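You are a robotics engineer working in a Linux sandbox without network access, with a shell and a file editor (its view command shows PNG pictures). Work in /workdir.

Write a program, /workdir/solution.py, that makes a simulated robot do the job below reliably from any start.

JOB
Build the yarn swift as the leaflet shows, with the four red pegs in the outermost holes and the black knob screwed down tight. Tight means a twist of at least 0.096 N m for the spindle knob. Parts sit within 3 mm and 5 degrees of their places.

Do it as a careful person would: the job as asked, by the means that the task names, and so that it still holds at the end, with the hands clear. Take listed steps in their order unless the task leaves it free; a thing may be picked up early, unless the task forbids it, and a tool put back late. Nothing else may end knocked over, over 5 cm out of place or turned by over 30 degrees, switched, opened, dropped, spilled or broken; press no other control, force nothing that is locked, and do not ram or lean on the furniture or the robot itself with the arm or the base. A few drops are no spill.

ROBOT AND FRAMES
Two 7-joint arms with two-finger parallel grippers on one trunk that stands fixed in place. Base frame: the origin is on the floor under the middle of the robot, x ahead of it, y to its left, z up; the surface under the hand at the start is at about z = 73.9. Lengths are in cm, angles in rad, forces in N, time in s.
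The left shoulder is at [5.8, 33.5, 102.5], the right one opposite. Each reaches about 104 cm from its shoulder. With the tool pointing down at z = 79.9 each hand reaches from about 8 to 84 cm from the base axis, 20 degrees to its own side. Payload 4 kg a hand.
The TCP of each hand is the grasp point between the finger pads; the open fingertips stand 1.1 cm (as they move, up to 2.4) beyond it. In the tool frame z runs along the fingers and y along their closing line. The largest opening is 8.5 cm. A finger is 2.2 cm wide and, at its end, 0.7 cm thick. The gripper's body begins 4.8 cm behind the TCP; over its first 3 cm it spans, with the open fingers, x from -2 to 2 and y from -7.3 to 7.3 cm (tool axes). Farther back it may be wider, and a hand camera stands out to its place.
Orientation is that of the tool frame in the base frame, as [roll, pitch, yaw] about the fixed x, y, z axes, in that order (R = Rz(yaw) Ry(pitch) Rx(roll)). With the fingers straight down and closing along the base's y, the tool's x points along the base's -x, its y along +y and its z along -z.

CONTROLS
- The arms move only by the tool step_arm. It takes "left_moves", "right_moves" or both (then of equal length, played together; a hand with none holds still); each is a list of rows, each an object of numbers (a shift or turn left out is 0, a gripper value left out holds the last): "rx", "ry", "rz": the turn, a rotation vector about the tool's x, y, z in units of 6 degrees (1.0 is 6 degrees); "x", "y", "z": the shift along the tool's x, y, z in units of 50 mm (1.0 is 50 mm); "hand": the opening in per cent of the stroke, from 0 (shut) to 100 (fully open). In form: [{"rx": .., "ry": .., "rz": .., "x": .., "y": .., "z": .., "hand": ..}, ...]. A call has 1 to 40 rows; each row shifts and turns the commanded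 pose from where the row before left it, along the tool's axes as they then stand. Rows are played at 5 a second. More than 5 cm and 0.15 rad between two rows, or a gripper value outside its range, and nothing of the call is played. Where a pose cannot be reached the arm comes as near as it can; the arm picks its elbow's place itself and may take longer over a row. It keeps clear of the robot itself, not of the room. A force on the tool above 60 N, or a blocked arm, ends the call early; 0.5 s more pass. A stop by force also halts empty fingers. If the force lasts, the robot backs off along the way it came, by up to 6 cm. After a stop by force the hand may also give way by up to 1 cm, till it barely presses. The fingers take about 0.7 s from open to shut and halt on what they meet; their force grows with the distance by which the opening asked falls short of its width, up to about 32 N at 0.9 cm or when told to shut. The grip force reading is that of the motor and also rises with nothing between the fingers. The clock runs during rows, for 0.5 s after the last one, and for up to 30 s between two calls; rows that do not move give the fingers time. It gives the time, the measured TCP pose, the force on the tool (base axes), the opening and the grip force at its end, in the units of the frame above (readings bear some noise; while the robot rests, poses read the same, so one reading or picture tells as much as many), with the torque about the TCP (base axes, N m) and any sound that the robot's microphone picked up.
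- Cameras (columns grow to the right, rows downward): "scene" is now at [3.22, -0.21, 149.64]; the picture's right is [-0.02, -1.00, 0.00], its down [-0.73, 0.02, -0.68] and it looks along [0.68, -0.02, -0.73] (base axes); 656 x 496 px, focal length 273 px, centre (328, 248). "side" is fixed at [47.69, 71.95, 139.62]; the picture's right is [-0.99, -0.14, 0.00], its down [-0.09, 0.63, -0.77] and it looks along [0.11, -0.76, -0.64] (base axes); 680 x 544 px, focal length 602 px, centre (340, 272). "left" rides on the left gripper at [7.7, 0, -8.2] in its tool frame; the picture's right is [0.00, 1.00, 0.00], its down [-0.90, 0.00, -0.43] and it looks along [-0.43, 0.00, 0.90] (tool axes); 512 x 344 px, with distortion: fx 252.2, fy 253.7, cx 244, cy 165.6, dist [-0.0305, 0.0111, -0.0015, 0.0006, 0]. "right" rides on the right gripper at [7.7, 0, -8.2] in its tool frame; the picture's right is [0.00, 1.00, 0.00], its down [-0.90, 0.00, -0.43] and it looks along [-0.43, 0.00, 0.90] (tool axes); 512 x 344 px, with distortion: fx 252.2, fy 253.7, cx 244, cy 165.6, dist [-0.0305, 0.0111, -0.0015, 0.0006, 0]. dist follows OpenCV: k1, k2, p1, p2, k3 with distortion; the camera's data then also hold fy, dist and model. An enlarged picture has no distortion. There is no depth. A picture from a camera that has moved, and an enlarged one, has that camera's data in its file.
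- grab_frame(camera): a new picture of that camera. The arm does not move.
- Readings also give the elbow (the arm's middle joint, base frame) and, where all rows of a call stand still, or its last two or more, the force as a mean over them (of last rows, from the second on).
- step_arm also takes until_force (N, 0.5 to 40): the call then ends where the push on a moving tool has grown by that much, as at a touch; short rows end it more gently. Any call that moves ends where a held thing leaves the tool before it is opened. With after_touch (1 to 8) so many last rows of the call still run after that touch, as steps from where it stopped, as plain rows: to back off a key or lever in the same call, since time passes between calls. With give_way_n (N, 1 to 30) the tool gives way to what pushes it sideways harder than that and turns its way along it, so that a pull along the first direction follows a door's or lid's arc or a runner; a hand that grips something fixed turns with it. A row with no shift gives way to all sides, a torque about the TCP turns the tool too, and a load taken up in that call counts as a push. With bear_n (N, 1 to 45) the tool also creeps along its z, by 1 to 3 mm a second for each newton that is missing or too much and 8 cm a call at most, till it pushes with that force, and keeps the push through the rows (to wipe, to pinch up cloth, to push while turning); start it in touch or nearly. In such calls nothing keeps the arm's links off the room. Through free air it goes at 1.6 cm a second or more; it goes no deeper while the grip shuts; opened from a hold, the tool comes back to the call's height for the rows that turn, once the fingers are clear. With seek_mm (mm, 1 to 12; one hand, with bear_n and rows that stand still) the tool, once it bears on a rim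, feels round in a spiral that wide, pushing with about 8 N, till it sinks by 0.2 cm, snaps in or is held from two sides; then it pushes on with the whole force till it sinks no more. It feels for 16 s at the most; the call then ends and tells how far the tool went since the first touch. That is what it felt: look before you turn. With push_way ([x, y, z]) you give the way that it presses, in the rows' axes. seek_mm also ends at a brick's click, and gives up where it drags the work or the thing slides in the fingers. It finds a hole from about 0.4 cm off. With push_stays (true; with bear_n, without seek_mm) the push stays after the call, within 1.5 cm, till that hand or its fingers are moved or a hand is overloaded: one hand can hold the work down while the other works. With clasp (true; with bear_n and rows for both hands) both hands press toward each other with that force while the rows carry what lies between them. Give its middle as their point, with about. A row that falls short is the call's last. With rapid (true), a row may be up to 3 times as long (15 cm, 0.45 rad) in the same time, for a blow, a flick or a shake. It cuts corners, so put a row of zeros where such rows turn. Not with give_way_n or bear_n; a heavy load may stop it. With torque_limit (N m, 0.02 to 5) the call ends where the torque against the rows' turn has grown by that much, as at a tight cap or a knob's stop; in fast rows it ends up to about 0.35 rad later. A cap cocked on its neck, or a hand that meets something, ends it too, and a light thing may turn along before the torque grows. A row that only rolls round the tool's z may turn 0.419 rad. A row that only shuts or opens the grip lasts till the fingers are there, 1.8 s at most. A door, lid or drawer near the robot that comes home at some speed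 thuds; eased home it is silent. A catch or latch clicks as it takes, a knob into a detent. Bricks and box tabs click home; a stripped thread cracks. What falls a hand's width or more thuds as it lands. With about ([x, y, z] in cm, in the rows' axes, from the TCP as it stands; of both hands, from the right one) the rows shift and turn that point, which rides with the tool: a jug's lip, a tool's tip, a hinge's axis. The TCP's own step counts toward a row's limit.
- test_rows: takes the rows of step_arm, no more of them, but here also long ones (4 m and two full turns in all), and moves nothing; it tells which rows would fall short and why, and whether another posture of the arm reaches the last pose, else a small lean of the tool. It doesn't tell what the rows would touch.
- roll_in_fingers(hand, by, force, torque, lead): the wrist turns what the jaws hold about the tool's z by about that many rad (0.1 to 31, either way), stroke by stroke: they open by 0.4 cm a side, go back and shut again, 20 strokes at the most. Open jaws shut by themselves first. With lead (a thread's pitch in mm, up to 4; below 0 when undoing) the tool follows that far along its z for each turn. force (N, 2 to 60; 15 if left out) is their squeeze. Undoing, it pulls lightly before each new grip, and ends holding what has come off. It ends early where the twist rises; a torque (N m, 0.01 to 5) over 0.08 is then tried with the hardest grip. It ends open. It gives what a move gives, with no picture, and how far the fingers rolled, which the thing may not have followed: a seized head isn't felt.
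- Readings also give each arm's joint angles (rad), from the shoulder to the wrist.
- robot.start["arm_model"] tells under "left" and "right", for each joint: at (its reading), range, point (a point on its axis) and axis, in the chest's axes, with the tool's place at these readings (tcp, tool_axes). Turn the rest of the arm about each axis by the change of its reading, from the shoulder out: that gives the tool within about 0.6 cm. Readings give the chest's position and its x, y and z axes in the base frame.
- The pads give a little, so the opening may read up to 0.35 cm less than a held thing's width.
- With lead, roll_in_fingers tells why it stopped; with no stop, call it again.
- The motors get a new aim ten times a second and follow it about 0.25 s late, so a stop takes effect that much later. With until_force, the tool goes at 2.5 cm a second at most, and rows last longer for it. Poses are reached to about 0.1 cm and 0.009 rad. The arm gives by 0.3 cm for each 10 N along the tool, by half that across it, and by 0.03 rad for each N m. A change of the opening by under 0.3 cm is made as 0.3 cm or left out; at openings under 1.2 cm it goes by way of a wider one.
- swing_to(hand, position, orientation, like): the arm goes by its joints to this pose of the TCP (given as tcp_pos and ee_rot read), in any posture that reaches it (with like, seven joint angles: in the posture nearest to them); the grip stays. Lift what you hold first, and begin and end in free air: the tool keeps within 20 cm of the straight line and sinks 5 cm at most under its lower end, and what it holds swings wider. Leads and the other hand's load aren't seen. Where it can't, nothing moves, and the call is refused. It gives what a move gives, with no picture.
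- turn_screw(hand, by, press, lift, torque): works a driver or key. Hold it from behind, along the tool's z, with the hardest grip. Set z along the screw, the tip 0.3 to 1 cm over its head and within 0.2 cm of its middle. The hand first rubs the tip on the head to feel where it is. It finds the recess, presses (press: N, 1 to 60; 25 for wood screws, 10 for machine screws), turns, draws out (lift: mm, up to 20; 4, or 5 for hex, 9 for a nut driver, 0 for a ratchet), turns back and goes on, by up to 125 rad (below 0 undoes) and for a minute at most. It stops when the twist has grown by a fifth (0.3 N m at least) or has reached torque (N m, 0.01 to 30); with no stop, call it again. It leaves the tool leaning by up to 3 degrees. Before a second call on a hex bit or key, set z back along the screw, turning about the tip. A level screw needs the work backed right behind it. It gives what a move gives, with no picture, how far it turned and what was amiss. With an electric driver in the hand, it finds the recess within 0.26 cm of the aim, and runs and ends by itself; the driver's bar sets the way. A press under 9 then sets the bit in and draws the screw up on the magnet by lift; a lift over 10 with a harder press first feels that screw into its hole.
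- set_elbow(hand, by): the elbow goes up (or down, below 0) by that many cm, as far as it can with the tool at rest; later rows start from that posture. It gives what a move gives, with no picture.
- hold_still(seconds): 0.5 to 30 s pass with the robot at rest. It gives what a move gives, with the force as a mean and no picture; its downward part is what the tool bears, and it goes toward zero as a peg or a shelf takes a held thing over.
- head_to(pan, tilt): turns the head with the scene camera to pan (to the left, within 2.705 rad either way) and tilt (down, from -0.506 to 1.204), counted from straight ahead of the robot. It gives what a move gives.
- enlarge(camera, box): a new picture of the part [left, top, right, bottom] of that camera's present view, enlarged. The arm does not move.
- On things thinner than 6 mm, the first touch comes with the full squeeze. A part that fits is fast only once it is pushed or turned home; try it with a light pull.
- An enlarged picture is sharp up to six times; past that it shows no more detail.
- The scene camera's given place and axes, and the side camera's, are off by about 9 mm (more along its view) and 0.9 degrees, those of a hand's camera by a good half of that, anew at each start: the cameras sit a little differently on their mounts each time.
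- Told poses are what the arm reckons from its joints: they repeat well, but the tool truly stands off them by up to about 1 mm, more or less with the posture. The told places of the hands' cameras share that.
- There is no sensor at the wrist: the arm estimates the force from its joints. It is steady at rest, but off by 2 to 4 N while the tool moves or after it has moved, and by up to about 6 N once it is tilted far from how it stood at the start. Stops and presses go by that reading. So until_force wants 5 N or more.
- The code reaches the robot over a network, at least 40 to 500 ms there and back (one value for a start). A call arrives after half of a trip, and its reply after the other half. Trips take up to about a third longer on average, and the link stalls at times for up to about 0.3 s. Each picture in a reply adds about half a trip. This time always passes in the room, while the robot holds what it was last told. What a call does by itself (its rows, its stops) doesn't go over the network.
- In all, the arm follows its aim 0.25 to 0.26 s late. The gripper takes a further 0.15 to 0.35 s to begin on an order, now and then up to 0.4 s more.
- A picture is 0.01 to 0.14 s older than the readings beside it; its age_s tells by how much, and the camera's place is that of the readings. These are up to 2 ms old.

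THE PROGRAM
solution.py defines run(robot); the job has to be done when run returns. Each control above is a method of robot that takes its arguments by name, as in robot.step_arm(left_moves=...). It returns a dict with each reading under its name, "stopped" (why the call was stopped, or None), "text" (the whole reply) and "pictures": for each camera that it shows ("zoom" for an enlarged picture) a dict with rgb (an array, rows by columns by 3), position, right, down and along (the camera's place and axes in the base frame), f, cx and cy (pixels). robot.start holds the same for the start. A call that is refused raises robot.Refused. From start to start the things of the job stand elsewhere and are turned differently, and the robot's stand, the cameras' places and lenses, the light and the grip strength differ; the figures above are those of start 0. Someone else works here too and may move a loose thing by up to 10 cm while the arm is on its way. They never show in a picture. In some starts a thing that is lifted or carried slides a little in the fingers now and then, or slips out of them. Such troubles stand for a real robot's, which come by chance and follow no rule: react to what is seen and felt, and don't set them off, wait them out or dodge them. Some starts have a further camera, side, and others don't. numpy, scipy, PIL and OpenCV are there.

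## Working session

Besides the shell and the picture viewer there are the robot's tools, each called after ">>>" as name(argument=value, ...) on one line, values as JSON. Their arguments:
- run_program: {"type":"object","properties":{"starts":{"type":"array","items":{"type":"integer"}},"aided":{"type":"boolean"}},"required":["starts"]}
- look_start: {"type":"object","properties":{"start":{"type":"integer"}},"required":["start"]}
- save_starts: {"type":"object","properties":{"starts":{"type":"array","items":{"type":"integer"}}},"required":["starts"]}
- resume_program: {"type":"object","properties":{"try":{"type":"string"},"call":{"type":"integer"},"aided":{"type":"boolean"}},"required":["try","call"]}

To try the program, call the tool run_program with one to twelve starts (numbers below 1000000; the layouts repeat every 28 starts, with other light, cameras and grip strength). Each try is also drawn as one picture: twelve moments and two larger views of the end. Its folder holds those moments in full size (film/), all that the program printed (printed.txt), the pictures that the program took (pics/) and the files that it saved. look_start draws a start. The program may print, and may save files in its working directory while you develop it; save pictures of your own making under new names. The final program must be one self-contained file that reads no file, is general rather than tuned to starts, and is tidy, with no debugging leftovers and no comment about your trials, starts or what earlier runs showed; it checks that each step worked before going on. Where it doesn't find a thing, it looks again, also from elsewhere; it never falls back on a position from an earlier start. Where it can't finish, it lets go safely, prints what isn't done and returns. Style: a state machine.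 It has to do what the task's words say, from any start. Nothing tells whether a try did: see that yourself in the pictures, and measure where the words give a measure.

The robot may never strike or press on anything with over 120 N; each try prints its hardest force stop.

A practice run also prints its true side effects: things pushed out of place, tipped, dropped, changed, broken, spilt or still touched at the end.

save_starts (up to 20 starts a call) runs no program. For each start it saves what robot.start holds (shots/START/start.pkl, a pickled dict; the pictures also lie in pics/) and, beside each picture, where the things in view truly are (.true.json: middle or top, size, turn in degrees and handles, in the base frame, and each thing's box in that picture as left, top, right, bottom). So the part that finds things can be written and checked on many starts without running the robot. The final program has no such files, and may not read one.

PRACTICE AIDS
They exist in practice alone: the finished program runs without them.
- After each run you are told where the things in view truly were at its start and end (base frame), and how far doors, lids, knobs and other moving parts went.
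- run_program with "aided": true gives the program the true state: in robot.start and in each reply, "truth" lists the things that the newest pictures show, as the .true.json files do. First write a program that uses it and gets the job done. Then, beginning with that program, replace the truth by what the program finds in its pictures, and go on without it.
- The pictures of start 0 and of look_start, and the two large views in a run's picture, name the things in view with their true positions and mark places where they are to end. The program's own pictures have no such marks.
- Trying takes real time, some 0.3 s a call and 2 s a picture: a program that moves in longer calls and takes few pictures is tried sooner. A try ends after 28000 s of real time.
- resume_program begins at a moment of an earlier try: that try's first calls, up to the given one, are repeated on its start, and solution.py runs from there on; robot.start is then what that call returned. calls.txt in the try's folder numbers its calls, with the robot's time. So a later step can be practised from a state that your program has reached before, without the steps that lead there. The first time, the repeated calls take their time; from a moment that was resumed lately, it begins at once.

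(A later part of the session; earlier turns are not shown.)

```bash
cd /workdir && cat src/a_*.py src/b_*.py
```

```text
"""Builds the yarn swift: collar, pale arm, dark arm, knob, then the four pegs.

The head camera finds the parts; the hand cameras, calibrated on the arms of
the kit, measure them closely by fitting their outlines to the pictures.  Each
pick and each placement is planned for reach and clearance and then checked.
Lengths are in cm and angles in rad; a pose is a 4 x 4 matrix in the base frame.
"""
import copy
import enum
import itertools
from typing import NamedTuple

import cv2
import numpy as np
from scipy.spatial import ConvexHull
from scipy.spatial.transform import Rotation

DEG = np.pi / 180
UP = np.array([0.0, 0.0, 1.0])


class Setback(Exception):
    """A step did not work; the robot looks round anew and takes it up again."""


# ---------------------------------------------------------------- geometry

def turn(vector):
    return cv2.Rodrigues(np.asarray(vector, float))[0]


def turn_vector(axes):
    return Rotation.from_matrix(axes).as_rotvec()


def pose(place=(0, 0, 0), axes=np.eye(3)):
    matrix = np.eye(4)
    matrix[:3, :3], matrix[:3, 3] = axes, place
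    return matrix


def carried(matrix, points):
    return np.asarray(points) @ matrix[:3, :3].T + matrix[:3, 3]


def seen_from(frame, placed):
    return np.linalg.inv(frame) @ placed


def level(angle):
    return np.array([np.cos(angle), np.sin(angle), 0.0])


def bearing(vector):
    return np.arctan2(vector[1], vector[0])


def tipping(axis, heading):
    """The angle by which an axis leans from the upright toward the heading."""
    return np.arctan2(axis @ level(heading), axis[2])


def nearest(angle, to, period=2 * np.pi):
    return to + (angle - to + period / 2) % period - period / 2


def length(vectors):
    return np.linalg.norm(vectors, axis=-1)


def line(start, end, spacing):
    return np.linspace(start, end, int(length(np.subtract(end, start)) / spacing) + 2)


def around(point, reach):
    return point + reach * np.vstack([np.eye(3), -np.eye(3)])


def ring(radius, height, count=48):
    angles = np.arange(count) * 2 * np.pi / count
    return np.c_[radius * np.cos(angles), radius * np.sin(angles), np.full(count, height)]


def cheapest(entries):
    """Entries that begin with their cost, in its order."""
    return sorted(entries, key=lambda entry: entry[0])


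def tool_axes(heading, lean):
    """Fingers down, the camera looking toward `heading`; `lean` swings the fingertips that way."""
    return turn(UP * heading) @ turn([0, np.pi - lean, 0])


class Solid:
    """A convex body, given by its corners."""

    def __init__(self, corners):
        self.corners = np.asarray(corners, float)
        self.planes = np.unique(ConvexHull(self.corners).equations.round(6), axis=0)

    def blocks(self, eye, points, margin=0.0, beyond=1.0):
        """Which lines of sight from the eye to the points pass through the body."""
        outside = self.planes[:, :3] @ eye + self.planes[:, 3] - margin
        rate = (points - eye) @ self.planes[:, :3].T
        crossing = -outside / np.where(abs(rate) < 1e-9, 1e-9, rate)
        enters = np.where(rate < -1e-9, crossing, 0).max(1)
        leaves = np.where(rate < -1e-9, beyond, crossing).min(1)
        return enters < leaves


def solve(errors, spread, start=None, rounds=3):
    """Robust least squares: `errors` come in units of their noise, `spread` is each unknown's prior."""
    spread = np.asarray(spread, float)
    unknowns = np.zeros(len(spread)) if start is None else np.array(start, float)
    free = np.flatnonzero(spread)
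    for _ in range(rounds):
        error, weight = errors(unknowns)
        steps = np.eye(len(spread))[free] * 1e-4
        slopes = np.array([errors(unknowns + step)[0] - error for step in steps]) / 1e-4
        weighted = slopes * weight / (1 + error ** 2)
        prior = spread[free] ** -2
        unknowns[free] -= np.linalg.solve(weighted @ slopes.T + np.diag(prior),
                                          weighted @ error + prior * unknowns[free])
    return unknowns


# ---------------------------------------------------------------- the kit, at its nominal size

BAR_LENGTH, BAR_WIDTH, BAR_HEIGHT = 42.0, 3.05, 1.72
HOLE_PLACES, HOLE_RADIUS, BORE_RADIUS, NOTCH = (11.46, 15.28, 19.1), 0.508, 0.468, 1.6
FOOT_RADIUS, FOOT_HEIGHT, SPINDLE_TOP = 7.17, 2.26, 6.98
COLLAR_HEIGHT, KNOB_HEIGHT, PEG_HEIGHT, TENON = 1.52, 2.89, 8.56, 1.23

# Turned parts: convex pieces, each a list of (radius, height) from the bottom up.
PROFILES = {
    "foot": [[(FOOT_RADIUS, 0.58), (FOOT_RADIUS, 1.86), (6.8, FOOT_HEIGHT)],
             [(0.38, FOOT_HEIGHT), (0.38, SPINDLE_TOP)]],
    "collar": [[(1.585, 0), (1.63, 0.05), (1.63, 1.47), (1.585, COLLAR_HEIGHT)]],
    "knob": [[(1.04, 0), (1.04, 1.53)], [(1.58, 1.53), (1.58, 2.6), (1.31, KNOB_HEIGHT)]],
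    "peg": [[(0.35, 0), (0.48, 0.15), (0.48, TENON)], [(0.868, TENON), (0.727, 7.2)],
            [(0.727, 7.2), (0.895, 7.62), (0.858, 8.16), (0.49, PEG_HEIGHT)]],
    "stand": [[(3.1, -0.2), (3.1, TENON)]],  # a peg's share of the block that it comes in
}


class Part:
    """One thing of the kit; its origin is the middle of its underside."""

    def __init__(self, kind, placed, scale):
        self.kind, self.pose, self.scale = kind, placed, scale
        self.quality = 0.0

    @property
    def place(self):
        return self.pose[:3, 3]

    @property
    def axis(self):
        return self.pose[:3, 2]

    @property
    def middle(self):
        return self.world(UP * self.height / 2)

    @property
    def upright(self):
        return self.axis[2] > 0.99

    @property
    def shape(self):
        """Points all over its outside."""
        return self.world(self.skin)

    @property
    def close_up(self):
        """What a close look at it has to show."""
        return np.vstack([self.world(self.focus), around(self.middle, max(3.0, self.height / 2))])

    def at(self, placed):
        twin = copy.copy(self)
        twin.pose = placed
        return twin

    def world(self, points):
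        return carried(self.pose, np.asarray(points) * self.scale)

    def local(self, points):
        return carried(np.linalg.inv(self.pose), points) / self.scale

    def moved(self, shift=(0, 0, 0), spin=np.eye(3), about=np.zeros(3)):
        return self.at(pose(about + shift - spin @ about, spin) @ self.pose)

    def hides(self, eye, points):
        eye, points = self.local(eye), self.local(points)
        return np.any([solid.blocks(eye, points, 0.15) for solid in self.solids], axis=0)


class Turned(Part):
    """The foot, the collar, the knob or a peg."""
    SOLIDS = {kind: [Solid(np.vstack([ring(*point) for point in piece])) for piece in pieces]
              for kind, pieces in PROFILES.items()}

    def __init__(self, kind, placed, scale):
        super().__init__(kind, placed, scale)
        self.solids, self.height = self.SOLIDS[kind], PROFILES[kind][-1][-1][1]
        rings = [ring(radius, height, 8 + int(5 * radius)) for piece in PROFILES[kind]
                 for lower, upper in zip(piece, piece[1:]) for radius, height in line(lower, upper, 1.5)]
        self.skin = np.vstack([np.zeros(3), *rings])
        self.focus = self.skin[self.skin[:, 2] < 3]

    def columns(self):
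        """What it takes up, seen from above: rows of two end points, a radius and the height of the top."""
        return [[*self.world(UP * piece[0][1])[:2], *self.world(UP * piece[-1][1])[:2],
                 max(piece)[0] * self.scale, self.world(solid.corners)[:, 2].max()]
                for piece, solid in zip(PROFILES[self.kind], self.solids)]

    def headings(self):
        """The headings with which a hand can hold it, its axis lying flat between the pads."""
        if abs(self.axis[2]) > 0.99:
            return np.arange(36) * 10 * DEG
        return bearing(self.axis) + np.array([0, np.pi])

    def outline(self, view):
        """Points on the edges that the view should show, and the edges' directions."""
        eye = self.local(view.eye)
        points, tangents = [], []
        for solid in self.solids:
            pixels = view.project(self.world(solid.corners)).astype(np.float32)
            order = cv2.convexHull(pixels, returnPoints=False).ravel()
            order = np.r_[order, order[0]]
            run = np.r_[0, np.cumsum(length(np.diff(pixels[order], axis=0)))]
            marks = np.linspace(0, run[-1], int(np.clip(run[-1] / 4, 24, 140)), endpoint=False)
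            side = np.searchsorted(run, marks, "right") - 1
            first, step = solid.corners[order[side]], np.diff(solid.corners[order], axis=0)[side]
            rim = first + step * ((marks - run[side]) / np.diff(run)[side])[:, None]
            free = np.ones(len(rim), bool)
            for other in self.solids:
                if other is not solid:
                    free &= ~other.blocks(eye, rim, 0.02, beyond=9.0)
            points.append(rim[free])
            tangents.append(step[free])
        if self.kind == "collar" and not 0 < eye[2] < COLLAR_HEIGHT:
            bore = ring(BORE_RADIUS, COLLAR_HEIGHT - 0.05 if eye[2] > 0 else 0.05, 36)
            points.append(bore)
            tangents.append(np.cross(UP, bore))
        if self.kind == "peg" and eye[2] - PEG_HEIGHT > 0.4 * length(eye[:2]):
            crown = ring(0.49, PEG_HEIGHT, 30)
            points.append(crown)
            tangents.append(np.cross(UP, crown))
        return np.vstack(points), np.vstack(tangents)


class Bar(Part):
    """One of the two arms, along its x axis: "pale" is notched above, "dark" below."""
    height = BAR_HEIGHT
    solids = [Solid(list(itertools.product((-BAR_LENGTH / 2, BAR_LENGTH / 2),
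                                           (-BAR_WIDTH / 2, BAR_WIDTH / 2), (0, BAR_HEIGHT))))]
    holes = np.array([(side * x, 0, BAR_HEIGHT) for side in (-1, 1) for x in HOLE_PLACES])
    skin = np.vstack([line(corner, corner * (-1, 1, 1), 1.0) for corner in solids[0].corners[:4]])
    focus = solids[0].corners * (0.15, 1, 1)

    @property
    def heading(self):
        return bearing(self.pose[:3, 0])

    def columns(self):
        stops = self.world(line((0.5 - BAR_LENGTH / 2, 0, BAR_HEIGHT), (BAR_LENGTH / 2 - 0.5, 0, BAR_HEIGHT), 15))
        return [[*start[:2], *end[:2], BAR_WIDTH / 2 * self.scale, max(start[2], end[2])]
                for start, end in zip(stops, stops[1:])]

    def headings(self):
        return self.heading + np.array([0, np.pi])

    def outline(self, view):
        eye = self.local(view.eye)
        x, y = BAR_LENGTH / 2, BAR_WIDTH / 2
        faces = [((end * x, 0.2 - y), (end * x, y - 0.2), end * eye[0] - x) for end in (-1, 1)]
        faces += [((end * (NOTCH + 0.3), side * y), (end * (x - 0.2), side * y), side * eye[1] - y)
                  for end in (-1, 1) for side in (-1, 1)]
        edges = [ring(HOLE_RADIUS, 0) + hole for hole in self.holes]
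        if self.kind == "dark" or abs(eye[0]) < 1.3 * eye[2]:
            edges.append(ring(BORE_RADIUS, BAR_HEIGHT / 2 if self.kind == "pale" else BAR_HEIGHT))
        on_rings = sum(map(len, edges))
        for start, end, before in faces:  # of a face seen at a grazing angle, either edge may show
            heights = (0, BAR_HEIGHT) if before > 0.15 * eye[2] else (BAR_HEIGHT,) * int(before < 0.025 * eye[2])
            edges += [line((*start, height), (*end, height), 0.2) for height in heights]
        points, tangents = np.vstack(edges), np.vstack([np.gradient(edge, axis=0) for edge in edges])
        pixels_apart = np.where(np.arange(1, len(points)) < on_rings, 2.5, 10)
        run = np.cumsum(length(np.diff(view.project(self.world(points)), axis=0)) / pixels_apart)
        spaced = np.flatnonzero(np.diff(run // 1)) + 1
        return points[spaced], tangents[spaced]


def new_part(kind, placed, scale):
    return (Turned if kind in PROFILES else Bar)(kind, placed, scale)


# ---------------------------------------------------------------- the gripper

WIDE_OPEN = 8.5
PAD = 1.1  # half the width of a finger

# For each kind: the height at which it is held, its width there, and how far the fingertips go past that.
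GRIPS = {"foot": (5.0, 0.76, 2.0), "collar": (0.76, 3.26, 0.5), "knob": (2.07, 3.16, 0.7), "peg": (4.4, 1.6, 2.0),
         "pale": (0.86, BAR_WIDTH, 0.5), "dark": (0.86, BAR_WIDTH, 0.5)}
BAR_GRIP = 3.3  # an arm is held this far from its middle, so that the camera sees the spindle's hole


def fingertip(opening):
    """How far the fingertips stand beyond the TCP."""
    return np.sqrt(5.715 ** 2 - ((opening - 1.25) / 2) ** 2) - 3.315


def gripper_pieces(opening):
    """Half of the hand as prisms along the tool's x: (x from, x to, outline in y and z)."""
    pad, tip = opening / 2, fingertip(opening)
    return [
        (-PAD, PAD, [(pad, tip - 3.75), (pad, tip), (pad + 0.75, tip), (pad + 0.75, tip - 3.75)]),
        (-0.8, 0.8, [(pad + 0.7, tip - 4), (pad + 0.7, tip - 0.6), (pad + 1.4, tip - 0.6),
                     (pad + 1.7, tip - 4)]),
        (-1.5, 1.5, [(pad + 0.3, tip - 5.6), (pad + 0.3, tip - 3.6), (pad + 1.8, tip - 3.6),
                     (pad + 3.1, tip - 4.3), (7.0, -6.6), (7.0, -8)]),
        (-2.0, 2.0, [(0, -8), (0, -4.8), (3.8, -4.8), (3.8, -8)]),
        (-3.8, 3.8, [(0, -15), (0, -7.5), (3.8, -7.5), (3.8, -15)]),
        (-5.6, -3.0, [(0, -12.3), (0, -8.5), (1.5, -8.5), (1.5, -12.3)]),
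        (6.5, 10.1, [(0, -11.7), (0, -8), (1.5, -8), (1.5, -11.7)]),
        (-4.6, 8.1, [(0, -24), (0, -13.8), (5, -13.8), (5, -24)]),
    ]


def gripper_skin(opening):
    """Points all over the hand, in the tool's frame."""
    return np.array([(x, side * y, z) for back, front, outline in gripper_pieces(opening) for side in (-1, 1)
                     for start, end in zip(outline, outline[1:] + outline[:1])
                     for y, z in line(start, end, 1.6)[1:] if z > -18
                     for x in np.linspace(back, front, int((front - back) / 1.6) + 2)])


class Fingers:
    """The fingers of a hand, as something that stands in a camera's way."""

    def __init__(self, tool, opening):
        self.to_tool = np.linalg.inv(tool)
        self.solids = [Solid([(x, side * y, z) for x in (back, front) for y, z in outline])
                       for back, front, outline in gripper_pieces(opening)[:3] for side in (-1, 1)]

    def hides(self, eye, points):
        eye, points = carried(self.to_tool, eye), carried(self.to_tool, points)
        return np.any([solid.blocks(eye, points, 0.2) for solid in self.solids], axis=0)
```

```bash
cd /workdir && cat src/f_*.py
```

```text
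# ---------------------------------------------------------------- the arms

class Stance(NamedTuple):
    """A pose of the tool with its fingers closing along a level line."""
    place: np.ndarray
    heading: float
    lean: float

    @property
    def tool(self):
        return pose(self.place, tool_axes(self.heading, self.lean))

    def shifted(self, by):
        return self._replace(place=self.place + by)

    def at_least(self, height):
        return self.shifted(UP * max(0, height - self.place[2]))

    def way_to(self, goal, step, swing):
        turned = np.hypot(goal.heading - self.heading, goal.lean - self.lean)
        count = int(max(length(goal.place - self.place) / step, turned / swing)) + 1
        return [Stance(*(a + (b - a) * k / count for a, b in zip(self, goal))) for k in range(1, count + 1)]


def row(shift=np.zeros(3), spin=np.zeros(3)):
    return dict(zip(("x", "y", "z", "rx", "ry", "rz"), np.r_[shift / 5, spin / (6 * DEG)].tolist()))


class Arm:
    """One arm with its camera; `load` is the part that it holds, posed in the tool's frame."""
    UPPER_ARM, FOREARM, HAND = 42.1, 31.45, 31.0
    REACH, ROLL, LEAST_BEND, MOST_BEND = 71.0, 130 * DEG, 15 * DEG, 110 * DEG
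    FINEST_SHIFT = 0.075  # poses are reached only to about a millimetre

    def __init__(self, robot, side):
        self.robot, self.side, self.sign = robot, side, 1 if side == "left" else -1
        self.shoulder = np.array([6.0, 33.3 * self.sign, 102.5])
        self.rest = Stance(np.array([30.0, 55.0 * self.sign, 105.0]), np.pi + self.sign * 20 * DEG, 0.0)
        self.camera, self.mount, self.load = Camera(robot, side), None, None
        self.read(robot.start)

    def read(self, reply):
        place, angles, self.opening, joints = (np.array(reply[f"{self.side}_{name}"], float)
                                               for name in ("tcp_pos", "ee_rot", "width", "joint angles"))
        tool = pose(place, Rotation.from_euler("xyz", angles).as_matrix())
        flipped = abs(joints[4]) > np.pi / 2
        self.twisted = flipped or abs(joints[2]) > 2
        heading = nearest(bearing(tool[:3, 1]) - np.pi / 2, self.inward(place) - self.sign * joints[6] * (not flipped))
        self.stance = Stance(place, heading, np.arcsin(tool[:3, 2] @ level(heading)))
        self.mount = seen_from(tool, self.camera.told) if self.mount is None else self.mount
        self.camera.told = tool @ self.mount
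        self.camera.hidden_by = [Fingers(tool, self.opening)]
        return reply

    @property
    def tool(self):
        """The tool's pose by the last reading or, more finely, by the last picture of the hand's camera."""
        return self.camera.told @ np.linalg.inv(self.mount)

    @property
    def held(self):
        return self.load.at(self.tool @ self.load.pose)

    @held.setter
    def held(self, part):
        self.load = part.at(seen_from(self.tool, part.pose))

    def span(self, point):
        return length((point - self.shoulder)[..., :2])

    def inward(self, point):
        """The heading at which the wrist's roll is in the middle of its range."""
        return bearing(point - self.shoulder) + np.pi

    def standing(self, place, heading, lean):
        return Stance(place, nearest(heading, self.inward(place)), lean)

    def wrist(self, stance):
        """The wrist's place, from the shoulder."""
        return stance.place - self.HAND * stance.tool[:3, 2] - self.shoulder

    def stretch(self, stance):
        return length(self.wrist(stance))

    def bend(self, stance):
        """By how much the hand points lower than the forearm, with the elbow up."""
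        wrist, stretch, fingers = self.wrist(stance), self.stretch(stance), stance.tool[:3, 2]
        cosine = (stretch ** 2 + self.FOREARM ** 2 - self.UPPER_ARM ** 2) / (2 * stretch * self.FOREARM)
        return np.arcsin(wrist[2] / stretch) + np.arcsin(np.clip(cosine, -1, 1)) - tipping(-fingers, bearing(wrist))

    def raised(self, stance, height):
        """The stance at this height at least, leaning back on the way up as far as the arm needs."""
        high = stance.at_least(height)
        leans = np.linspace(stance.lean, stance.lean - 2 * DEG * (high.place[2] - stance.place[2]), 8)
        return next((option for option in (high._replace(lean=lean) for lean in leans)
                     if self.bend(option) < self.MOST_BEND and self.stretch(option) < self.REACH), high)

    def reaches(self, stance, rise=8.0):
        return (abs(stance.heading - self.inward(stance.place)) < self.ROLL
                and self.stretch(stance) > 28 and self.stretch(stance.shifted(UP * rise)) < self.REACH)

    def rows(self, stances, step, swing):
        rows, tool = [], self.tool
        for start, end in zip((self.stance, *stances), stances):
            for stance in start.way_to(end, step, swing):
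                change, tool = seen_from(tool, stance.tool), stance.tool
                rows.append(row(change[:3, 3], turn_vector(change[:3, :3])))
        return rows

    def can_pass(self, *stances):
        reply = self.robot.test_rows(**{f"{self.side}_moves": self.rows(stances, 12, 0.5)[:40]})
        return "every row is in reach" in reply["text"]

    def step(self, rows, **options):
        return self.read(self.robot.step_arm(**{f"{self.side}_moves": rows}, **options))["stopped"]

    def play(self, rows, touch=None):
        """Plays the rows and comes to rest; with `touch` (N), returns True where it stopped at a contact."""
        rows = rows + [row()] * 3
        for first in range(0, len(rows), 40):
            stopped = self.step(rows[first:first + 40], **({"until_force": touch} if touch else {}))
            self.check_load()
            if stopped and touch:
                return True
            if stopped:
                raise Setback(f"the {self.side} arm was stopped: {stopped}")
        return False

    def move(self, *stances, step=3.0, touch=None):
        touched = self.play(self.rows(stances, step, 0.13), touch)
        if not touched and length(self.stance.place - stances[-1].place) > 1.2:
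            raise Setback(f"the {self.side} arm fell short")

    def retire(self, height):
        """Goes up and to rest, with its joints in their usual posture."""
        self.play(self.rows([self.raised(self.stance, height)], 3.0, 0.13))
        direct = self.can_pass(self.rest)
        if direct:
            self.move(self.rest, step=4.0)
        if self.twisted or not direct:
            self.untwist()
            self.move(self.rest, step=4.0)

    def untwist(self):
        """Straightens the wrist, so that the joints can swing back while the hand hardly moves."""
        straight = Stance(self.shoulder + (45, 0, 14), np.pi, -65 * DEG)
        self.play(self.rows([self.stance._replace(place=straight.place), straight], 4.0, 0.13))
        self.read(self.robot.swing_to(hand=self.side, position=straight.place.tolist(), like=[0, 0, 0, 2, 0, 0, 0],
                                      orientation=Rotation.from_matrix(straight.tool[:3, :3]).as_euler("xyz").tolist()))

    def nudge(self, shift=np.zeros(3), spin=np.zeros(3)):
        """A small step that leaves the rest of the commanded pose just as it is."""
        self.play([row(shift @ self.tool[:3, :3], spin @ self.tool[:3, :3])])

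    def trim(self, aside):
        """Moves the load's lower end sideways, a peg's the last bit by a slight tilt; False if it is there."""
        if length(aside) > self.FINEST_SHIFT:
            self.nudge(aside)
        elif length(aside) > 0.03 and self.load.kind == "peg":
            self.nudge(spin=np.cross(aside, UP) / (self.tool[2, 3] - self.held.place[2]))
        else:
            return False
        return True

    def grip(self, *openings):
        if abs(self.opening - openings[-1]) > 0.3:
            self.step([{"hand": 100 * opening / WIDE_OPEN} for opening in openings])

    def holds(self):
        return abs(self.opening - GRIPS[self.load.kind][1] * self.load.scale) < 0.5

    def check_load(self):
        if self.load and not self.holds():
            raise Setback(f"the {self.load.kind} is not in the hand")

    def wait(self, seconds):
        self.read(self.robot.hold_still(seconds=seconds))
```

```bash
cd /workdir && cat src/c_*.py src/d_*.py src/e_*.py
```

```text
# ---------------------------------------------------------------- pictures and outline fitting

class View:
    """A picture without distortion, with its camera and what stands in its way."""

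    def __init__(self, picture, camera):
        axes = np.c_[picture["right"], picture["down"], picture["along"]]
        self.told = pose(picture["position"], Rotation.from_matrix(axes).as_matrix())
        self.focal, self.centre = picture["f"], np.array([picture["cx"], picture["cy"]])
        self.rgb = np.sqrt(cv2.GaussianBlur(picture["rgb"].astype(np.float32) ** 2, (0, 0), 0.8))
        self.size = np.array(self.rgb.shape[1::-1])
        self.camera, self.hidden_by = camera, camera.hidden_by

    @property
    def frame(self):
        return self.told @ self.camera.error

    @property
    def eye(self):
        return self.frame[:3, 3]

    def depth(self, points):
        return (points - self.eye) @ self.frame[:3, 2]

    def project(self, points, frame=None):
        frame = self.frame if frame is None else frame
        seen = (points - frame[:3, 3]) @ frame[:3, :3]
        return seen[..., :2] / np.maximum(seen[..., 2:], 0.5) * self.focal + self.centre

    def on_plane(self, pixels, height):
        flat = (np.asarray(pixels, float) - self.centre) / self.focal
        rays = flat @ self.frame[:3, :2].T + self.frame[:3, 2]
        return self.eye + rays * (height - self.eye[2]) / np.minimum(rays[..., 2:], -1e-3)

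    def sample(self, pixels, image=None):
        return cv2.remap(self.rgb if image is None else image, pixels.astype(np.float32), None,
                         cv2.INTER_LINEAR, borderMode=cv2.BORDER_REPLICATE)

    def shows(self, points, hidden_by=()):
        pixels = self.project(points)
        shown = (self.depth(points) > 3) & np.all((pixels > 3) & (pixels < self.size - 4), axis=1)
        for thing in (*self.hidden_by, *hidden_by):
            if shown.any():
                shown[shown] = ~thing.hides(self.eye, points[shown])
        return shown


class Camera:
    """A camera of the robot; `error` is how it truly sits against its told pose."""

    def __init__(self, robot, name):
        self.robot, self.name = robot, name
        self.error, self.hidden_by = np.eye(4), []
        self.lens = View(robot.start["pictures"][name], self)
        self.told = self.lens.told

    def look(self, points=None):
        """A new view: the whole, or enlarged to show these points."""
        size = self.lens.size
        corner, span = np.zeros(2), size
        if points is not None:
            pixels = np.clip(self.lens.project(points, self.told @ self.error), 0, size)
            span = size * np.clip(1.25 * max(np.ptp(pixels, axis=0) / size) + 0.04, 1 / 6, 1)
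            corner = np.clip((pixels.min(0) + pixels.max(0) - span) / 2, 0, size - span)
        box = [int(edge) for edge in (*corner, *(corner + span))]
        view = View(self.robot.enlarge(camera=self.name, box=box)["pictures"]["zoom"], self)
        self.told = view.told
        return view


class Edges:
    """The visible outline of a part in one view, and where the picture has edges near it."""
    CONTRAST = 1.5  # grey levels a pixel

    def __init__(self, part, view, hidden_by):
        points, tangents = part.outline(view)
        shown = view.shows(part.world(points), hidden_by)
        self.view, self.points = view, points[shown]
        self.world = part.world(self.points)
        self.pixels = view.project(self.world)
        along = view.project(part.world(self.points + 0.01 * tangents[shown])) - self.pixels
        self.normals = along[:, ::-1] * (1, -1) / np.maximum(length(along), 1e-9)[:, None]
        self.grain = view.depth(self.world) / view.focal  # cm a pixel
        self.noise = np.maximum(0.5, (0.04 if part.kind == "knob" else 0.02) / self.grain)

    def support(self, motions, trials, coarseness):
        """How well each trial, a mix of the outline's motions, lays it on edges of the right direction."""
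        shrink = float(min(1, np.median(self.grain) / coarseness))
        image = cv2.resize(self.view.rgb, None, fx=shrink, fy=shrink, interpolation=cv2.INTER_AREA)
        du, dv = np.gradient(image, axis=1), np.gradient(image, axis=0)
        uu, uv, vv = (du * du).sum(2), (du * dv).sum(2), (dv * dv).sum(2)
        whole = uu + vv + 4 * self.CONTRAST ** 2
        shares = [(c * c * uu + 2 * c * s * uv + s * s * vv) / whole for c, s, _ in ring(1, 0, 24)[:12]]
        maps = np.array([cv2.GaussianBlur(np.pad(share ** 4, 1), (0, 0), 0.8) for share in shares])
        bins = np.rint(np.arctan2(*self.normals.T[::-1]) * 12 / np.pi).astype(int) % 12
        total, stride = np.zeros(len(trials)), len(bins) // 100 + 1
        for index in range(0, len(bins), stride):
            pixels = self.view.project(self.world[index] + trials @ motions[:, index])
            u, v = np.clip((pixels + 0.5) * shrink + 1, 0, np.array(image.shape[1::-1]) + 1).astype(int).T
            total += maps[bins[index], v, u]
        return total * stride

    def match(self, reach):
        """Finds, across the outline, the likeliest edge within `reach` cm."""
        width = np.maximum(reach / self.grain, 3 * self.noise + 0.5)
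        steps = np.arange(-int(width.max()) - 2, int(width.max()) + 3)
        spots = self.pixels[:, None] + steps[:, None] * self.normals[:, None]
        sideways = self.normals[:, None, ::-1] * (1.5, -1.5)
        left, right = self.view.sample(spots + sideways), self.view.sample(spots - sideways)
        light = (left ** 2 + right ** 2 + self.view.sample(spots) ** 2) / 3  # a lens blurs light, not grey levels
        across = length(np.gradient(light, axis=1)) / np.sqrt(4 * light.mean((1, 2)) + 1)[:, None]
        peak = (across[:, 1:-1] > across[:, :-2]) & (across[:, 1:-1] >= across[:, 2:])
        peak &= (across > np.maximum(self.CONTRAST, length(left - right) / 2))[:, 1:-1]
        merit = peak * np.sqrt(across[:, 1:-1]) * np.maximum(0, 1.2 - (steps[1:-1] / width[:, None]) ** 2)
        rows, best = np.arange(len(merit)), merit.argmax(1) + 1
        before, top, after = (across[rows, best + k] for k in (-1, 0, 1))
        offset = steps[best] + 0.5 * (after - before) / np.maximum(2 * top - before - after, 1e-6)
        self.found = merit.max(1) > 0
        self.targets = self.pixels + np.where(self.found, offset, 0)[:, None] * self.normals
        return self

    def errors(self, part):
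        miss = self.view.project(part.world(self.points)) - self.targets
        return (miss * self.normals).sum(1) / self.noise


def likely_changes(outlines, moved, spread, count):
    """Searches a grid over all that `spread` allows for the few best changes of pose."""
    motions = [np.array([moved(step).world(edges.points) - edges.world for step in np.diag(spread) * 1e-3]) * 1e3
               for edges in outlines]
    across = np.hstack([((edges.view.project(edges.world + motion * 1e-3) - edges.pixels) * edges.normals).sum(2)
                        * edges.grain * 1e3 for edges, motion in zip(outlines, motions)])
    sizes, ways = np.linalg.eigh(across @ across.T / across.shape[1])
    sizes = np.sqrt(np.maximum(sizes, 1e-12))
    coarseness = max(0.04, 0.7 * np.median(outlines[0].grain))
    while np.prod(2 * (2.5 * sizes // coarseness) + 1) > 30000:
        coarseness *= 1.15
    grid = np.stack(np.meshgrid(*[np.arange(-n, n + 1) for n in 2.5 * sizes // coarseness]), -1).reshape(-1, 6)
    grid = grid[length(grid * coarseness / sizes) < 2.7]
    trials = (grid * coarseness / sizes) @ ways.T
    score = sum(edges.support(motion, trials, coarseness * 1.2) for edges, motion in zip(outlines, motions))
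    best = []
    while len(best) < count and score.max() > 0:
        best.append(trials[score.argmax()] * spread)
        score[length(grid - grid[score.argmax()]) < 2.5] = 0
    return best


def fit(part, views, shift, tilt=(0, 0, 0), axes=np.eye(3), about=None, hidden_by=(), tries=3):
    """The part, moved so that its outline lies on the views' edges; the share that does is its quality.

    `shift` and `tilt` tell how far it may be off along and about `axes`, which stand at `about`.
    """
    about = part.middle if about is None else about
    spread = np.r_[shift, tilt]

    def moved(change):
        return part.moved(axes @ change[:3], turn(axes @ change[3:]), about)

    def outlines(change):
        every = [Edges(moved(change), view, hidden_by) for view in views]
        return [edges for edges in every if len(edges.points) >= 12]

    def refined(change):
        for width in (0.2, 0.14, 0.1, 0.06, 0.06):
            matches = [edges.match(width) for edges in outlines(change)]
            if not matches:
                return 0.0, change
            found, ease = np.concatenate([edges.found for edges in matches]), width / 0.06

            def errors(trial):
                there = moved(trial)
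                return np.concatenate([edges.errors(there) for edges in matches]) / ease, found * 0.2 * ease ** 2

            change = solve(errors, spread, change, rounds=2)
        return np.mean(found / (1 + (errors(change)[0] / 2) ** 4)), change

    def merit(outcome):
        return outcome[0] - 0.01 * np.sum((outcome[1] / np.maximum(spread, 1e-9)) ** 2)

    first = outlines(np.zeros(6))
    starts = [np.zeros(6)] + (likely_changes(first, moved, spread, tries) if first and tries else [])
    quality, change = max(map(refined, starts), key=merit)
    result = moved(change)
    result.quality = float(quality)
    return result


# ---------------------------------------------------------------- calibration

def calibrate_hand(camera, seen, bar):
    """Sets the camera's error so that the edges seen in its views agree on the bar.

    Returns the bar with its true scale; its quality is the worst view's agreement.
    """
    found = np.concatenate([edges.found for edges in seen])

    def adjusted(change):
        camera.error = pose(change[:3], turn(change[3:6]))
        there = bar.moved(change[6:9], turn(UP * change[9]), bar.place)
        there.scale = bar.scale * (1 + change[10])
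        return there

    change = np.zeros(11)
    for ease in (60, 20, 6, 2):
        def errors(trial):
            there = adjusted(trial)
            return np.concatenate([edges.errors(there) for edges in seen]) / ease, found * 0.04 * ease ** 2

        change = solve(errors, [0.4, 0.4, 0.8] + [0.5 * DEG] * 3 + [2, 2, 2, 3 * DEG, 0.04], change)
    result = adjusted(change)
    result.quality = float(min(np.mean(abs(edges.errors(result)[edges.found]) < 4) for edges in seen))
    return result


def calibrate_head(view, sightings, bars):
    """Sets the camera's error so that the bars, as it saw them, come to lie where the hands measured them."""
    pixels = view.project(np.vstack([sighting.world(Bar.holes) for sighting in sightings]))
    holes = np.vstack([bar.world(Bar.holes * np.sign(np.cos(bar.heading - sighting.heading) * np.r_[1, 0, 0] + UP))
                       for bar, sighting in zip(bars, sightings)])

    def errors(change):
        frame = view.told @ pose(change[:3], turn(change[3:]))
        miss = (view.project(holes, frame) - pixels) * view.depth(holes)[:, None] / view.focal
        return miss.ravel() / ease, ease ** 2 * 30

    change = None
    for ease in (3, 0.3):
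        change = solve(errors, [0.6, 0.6, 1.2] + [0.6 * DEG] * 3, change)
    view.camera.error = pose(change[:3], turn(change[3:]))


# ---------------------------------------------------------------- the work place

CELL = 0.25  # cm a pixel in views from above
TRAY_HALF, RIM_HEIGHT, RIM_WIDTH, TRAY_FLOOR = (15.0, 40.5), 0.45, 0.9, 0.6
BEHIND_TRAY = 15  # the hands keep within this of the tray's far side, clear of the leaflet

# Log of red over green, of blue over green and of brightness, each against the mat's: middle and spread.
COLOURS = {
    "mat": ((0, 0, 0), (0.08, 0.09, 0.5)),
    "foot": ((0.38, -0.18, 0.65), (0.17, 0.2, 0.35)),
    "pale": ((0.38, -0.16, 0.7), (0.17, 0.2, 0.35)),
    "dark": ((0.42, 0.0, 0.0), (0.2, 0.2, 0.35)),
    "collar": ((0.12, 0.22, 0.9), (0.14, 0.2, 0.4)),
    "knob": ((0.15, 0.24, -0.3), (0.14, 0.15, 0.7)),
    "peg": ((1.3, 0, -0.2), (0.42, 9, 0.9)),
}


def tones(rgb):
    logs = np.log(rgb + 6)
    return np.stack([logs[..., 0] - logs[..., 1], logs[..., 2] - logs[..., 1], np.log(rgb.mean(-1) + 6)], -1)


def likeness(against_mat, kind):
    middle, spread = COLOURS[kind]
    return np.exp(-0.5 * length((against_mat - middle) / spread) ** 2).astype(np.float32)


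def plan_grid(centre, heading, half, cell=CELL):
    """Places on a level rectangle, as a picture whose columns run along `heading`."""
    along, across = np.meshgrid(*[cell * np.arange(-int(size / cell), int(size / cell) + 1) for size in half],
                                indexing="ij")
    return centre + along[..., None] * level(heading) + across[..., None] * level(heading + np.pi / 2)


class Tray:
    """The green mat: its middle, the heading of its short side and its half sizes."""

    def __init__(self, view, height):
        grid, offsets = plan_grid((65, 0, height), 0, (40, 85)), plan_grid(np.zeros(3), 0, (50, 50))
        seen = tones(view.sample(view.project(grid)))
        self.half, best = np.array(TRAY_HALF), -np.inf
        for heading in np.arange(-40, 41, 2) * DEG:  # the mat is less red than the table round it
            margin = (self.half - abs(offsets @ turn(UP * heading))[..., :2]).min(-1)
            inner, outer = margin > 0, (margin < 0) & (margin > -5)
            contrast = cv2.filter2D(seen[..., 0], -1, outer / outer.sum() - inner / inner.sum())
            if contrast.max() > best:
                best, self.centre, self.heading = contrast.max(), grid.reshape(-1, 3)[contrast.argmax()], heading
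        mat = self.margin(grid) > 0
        for _ in range(3):
            green = likeness(seen - np.median(seen[mat], axis=0), "mat") * (self.margin(grid) > -3)
            mat = cv2.morphologyEx(green, cv2.MORPH_OPEN, np.ones((3, 3))) > 0.2
            if not mat.any():
                raise Setback("the tray is not in sight")
            corners = cv2.boxPoints(cv2.minAreaRect(grid[mat][:, :2].astype(np.float32)))
            short, long = sorted(np.diff(corners[:3], axis=0), key=length)
            self.centre, self.heading = np.r_[corners.mean(0), height], nearest(bearing(short), 0, np.pi)
            self.half = np.array([length(short), length(long)]) / 2
        if max(abs(self.half / TRAY_HALF - 1)) > 0.15:
            raise Setback("the tray is not seen whole")

    def grid(self, beyond, cell=CELL):
        return plan_grid(self.centre, self.heading, self.half + beyond, cell)

    def margin(self, points):
        """How far inside the rim the points lie."""
        return (self.half - abs((points - self.centre) @ turn(UP * self.heading))[..., :2]).min(-1)

    def floor(self, points):
        """The height of the mat, the rim or the table under the points."""
        margin = self.margin(points)
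        return self.centre[2] + np.where(margin > 0, 0, np.where(margin > -RIM_WIDTH, RIM_HEIGHT, -TRAY_FLOOR))

    def surfaced(self, part, eye):
        """A part that was fitted too deep, brought up onto the mat or the table along the line of sight."""
        sunk = self.centre[2] - TRAY_FLOOR * (self.margin(part.shape).min() < -RIM_WIDTH) - part.shape[:, 2].min()
        return part.moved((eye - part.middle) * max(sunk, 0) / (eye - part.middle)[2])


class Obstacles:
    """The tray and things on it, as upright columns to keep clear of."""

    def __init__(self, tray, things):
        rows = np.array([column for thing in things for column in thing.columns()]).reshape(-1, 6)
        self.starts, ends = rows[:, :2] @ (1, 1j), rows[:, 2:4] @ (1, 1j)
        self.tray, self.runs, self.radii, self.tops = tray, ends - self.starts + 1e-6, rows[:, 4], rows[:, 5]

    def beside(self, points):
        """How far each point lies outside each column, seen from above."""
        offsets = points[:, None, :2] @ (1, 1j) - self.starts
        return abs(offsets - np.clip((offsets * self.runs ** -1).real, 0, 1) * self.runs) - self.radii

    def room(self, points):
        """The least gap between the points and the columns, with some allowance for sideways errors."""
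        behind = self.tray.half[0] + BEHIND_TRAY - ((points - self.tray.centre) @ level(self.tray.heading)).max()
        return np.maximum(self.beside(points) - 0.25, points[:, 2:] - self.tops).min(initial=behind)

    def ground(self, points, margin=0.0):
        """The height of the highest thing under each point, or within `margin` of it."""
        return np.maximum(self.tray.floor(points), ((self.beside(points) < margin) * self.tops).max(1, initial=0))

    def rise(self, points, margin):
        """How far the points have to go up to clear everything by `margin`."""
        return max(0.0, (self.ground(points, margin) + margin - points[:, 2]).max())


# ---------------------------------------------------------------- finding things

SURE = 0.6  # the share of a part's outline that has to show

# Length, width and height of the patch that each thing makes.
PATCHES = {"foot": (14, 14, 2), "pale": (42, 3.2, 1.5), "dark": (42, 3.2, 1.5),
           "collar": (3.2, 3.2, 1), "knob": (3.2, 3.2, 1.7), "peg": (7, 1.6, 0.9)}
LOOK_ALIKES = {"peg": "peg", "knob": "dark"}


def sure(part):
    if part.quality < SURE:
        raise Setback(f"the {part.kind} is not seen clearly")
    return part


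def patches(kind, view, tray, known, count):
    """Middles and headings of the likeliest patches of the kind's colour and size, apart from known things."""
    long, wide, height = PATCHES[kind]
    mat = tray.grid(-2, 2.0).reshape(-1, 3)
    mat = mat[view.shows(mat, known)]
    if len(mat) < 10:
        return []
    image = likeness(tones(view.rgb) - np.median(tones(view.sample(view.project(mat)[None]))[0], axis=0), kind)
    for part in known:
        for corners in (part.world(solid.corners) for solid in part.solids):
            if LOOK_ALIKES.get(kind) == part.kind and view.depth(corners).min() > 3:
                cv2.fillConvexPoly(image, cv2.convexHull(view.project(corners).round().astype(np.int32)), 0)
    grid = tray.grid(BEHIND_TRAY + 5) + UP * height
    above = view.sample(view.project(grid), np.pad(image[1:-1, 1:-1], 1))
    offsets = plan_grid(np.zeros(3), tray.heading, [long / 2 + 1.75] * 2)
    headings = np.arange(0, np.pi, wide / long / 2) if long > wide else np.zeros(1)
    scores = []
    for heading in headings:
        along, across = abs(offsets @ level(heading)), abs(offsets @ level(heading + np.pi / 2))
        outside = np.hypot(np.maximum(along - (long - wide) / 2, 0), across) - wide / 2
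        inner, outer = outside < -0.2, (outside > 0.4) & (outside < 1.5)
        scores.append(cv2.filter2D(above, -1, (inner / inner.sum() - outer / outer.sum()).astype(np.float32)))
    score, way = np.max(scores, axis=0), np.argmax(scores, axis=0)
    found = []
    while len(found) < count and score.max() > 0.12:
        peak = np.unravel_index(score.argmax(), score.shape)
        found.append((grid[peak], headings[way[peak]]))
        along, across = (abs((grid - grid[peak]) @ level(found[-1][1] + quarter)) for quarter in (0, np.pi / 2))
        score[(along < 0.7 * long) & (across < wide)] = 0
    return found


def attitudes(kind, heading):
    """The ways in which a kind of thing may rest, the usual one first: its axes and the height of its middle."""
    def tipped(towards, angle=90):
        return turn(UP * towards) @ turn([0, angle * DEG, 0])

    if kind == "collar":
        return [(np.eye(3), COLLAR_HEIGHT / 2)] + [(tipped(step * 30 * DEG), 1.63) for step in range(6)]
    if kind == "knob":
        return ([(tipped(0, angle), KNOB_HEIGHT / 2) for angle in (0, 180)]
                + [(tipped(step * 30 * DEG, 82), 1.5) for step in range(12)])
    if kind == "peg":
        return [(np.eye(3), PEG_HEIGHT / 2 + 0.1), (tipped(heading), 0.88), (tipped(heading + np.pi), 0.88)]
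    return [(np.eye(3), SPINDLE_TOP / 2)] if kind == "foot" else [(tipped(heading, 0), BAR_HEIGHT / 2)]


def settle(part, views, shift, hidden_by, height=0.3):
    """Fits a part that rests somewhere near where it is thought to be."""
    spread = (shift, shift, height)
    if isinstance(part, Bar):
        tilt = np.array([3 * height, 3 * height, 3 * shift]) * DEG
        return fit(part, views, spread, tilt, part.pose[:3, :3], hidden_by=hidden_by)
    if abs(part.axis[2]) > 0.99:
        return fit(part, views, spread, hidden_by=hidden_by)
    return fit(part, views, spread, (0, 5 * DEG, 10 * DEG), turn(UP * bearing(part.axis)), hidden_by=hidden_by)


def fit_whole_bar(bar, view, shift, axes):
    """Fits a bar that may be a hole or more out of place along its length."""
    step = (HOLE_PLACES[1] - HOLE_PLACES[0]) * bar.pose[:3, 0]
    bar = fit(bar, [view], shift, [1.2 * DEG] * 3, axes)
    others = [fit(bar.moved(side * step), [view], [0.4] * 3, [0.5 * DEG] * 3) for side in (-1, 1)]
    return max([bar, *others], key=lambda part: part.quality)


def identify(kind, patch, view, tray, scale, known):
    """The best fitting part at a patch, resting on the first surface along that line of sight."""
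    spot, heading = patch
    ground = Obstacles(tray, [thing for thing in known if thing.kind in ("foot", "pale", "dark")]).ground
    best = None
    for axes, height in attitudes(kind, heading):
        part = new_part(kind, pose(axes=axes), scale)
        seen_at = PATCHES[kind][2] if kind == "foot" else height * scale
        for base in sorted({*ground(line(spot, view.on_plane(view.project(spot), spot[2] + 10), 1.0))}):
            middle = view.on_plane(view.project(spot), base + seen_at)
            if abs(ground(middle[None], 0.5)[0] - base) < 1.1:
                there = part.moved(middle + UP * (height * scale - seen_at) - part.middle)
                there = settle(there, [view], 0.7, known, 1.2 if isinstance(part, Bar) else 0.4)
                there.quality -= 0.06 * (not there.upright)
                best = there if best is None or there.quality > best.quality else best
        if best and best.quality > 0.72:
            break
    return best


def search(camera, whole, kind, tray, scale, known, doubted=()):
    """A thing of this kind that the camera sees apart from the known ones, or None."""
    found = patches(kind, whole, tray, known, 3)
    for patch in sorted(found, key=lambda patch: any(length((patch[0] - spot)[:2]) < 3 for spot in doubted)):
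        long, wide, _ = PATCHES[kind]
        ends = patch[0] + np.outer((-1, 1), level(patch[1])) * (long - wide) / 2
        view = camera.look(np.vstack([around(end, wide / 2 + 1.5) for end in ends]))
        part = identify(kind, patch, view, tray, scale, known)
        if part and part.quality > (SURE / 2 if kind == "foot" else SURE - 0.05):  # the cross may hide half of the foot
            return tray.surfaced(part, view.eye)
    return None
```

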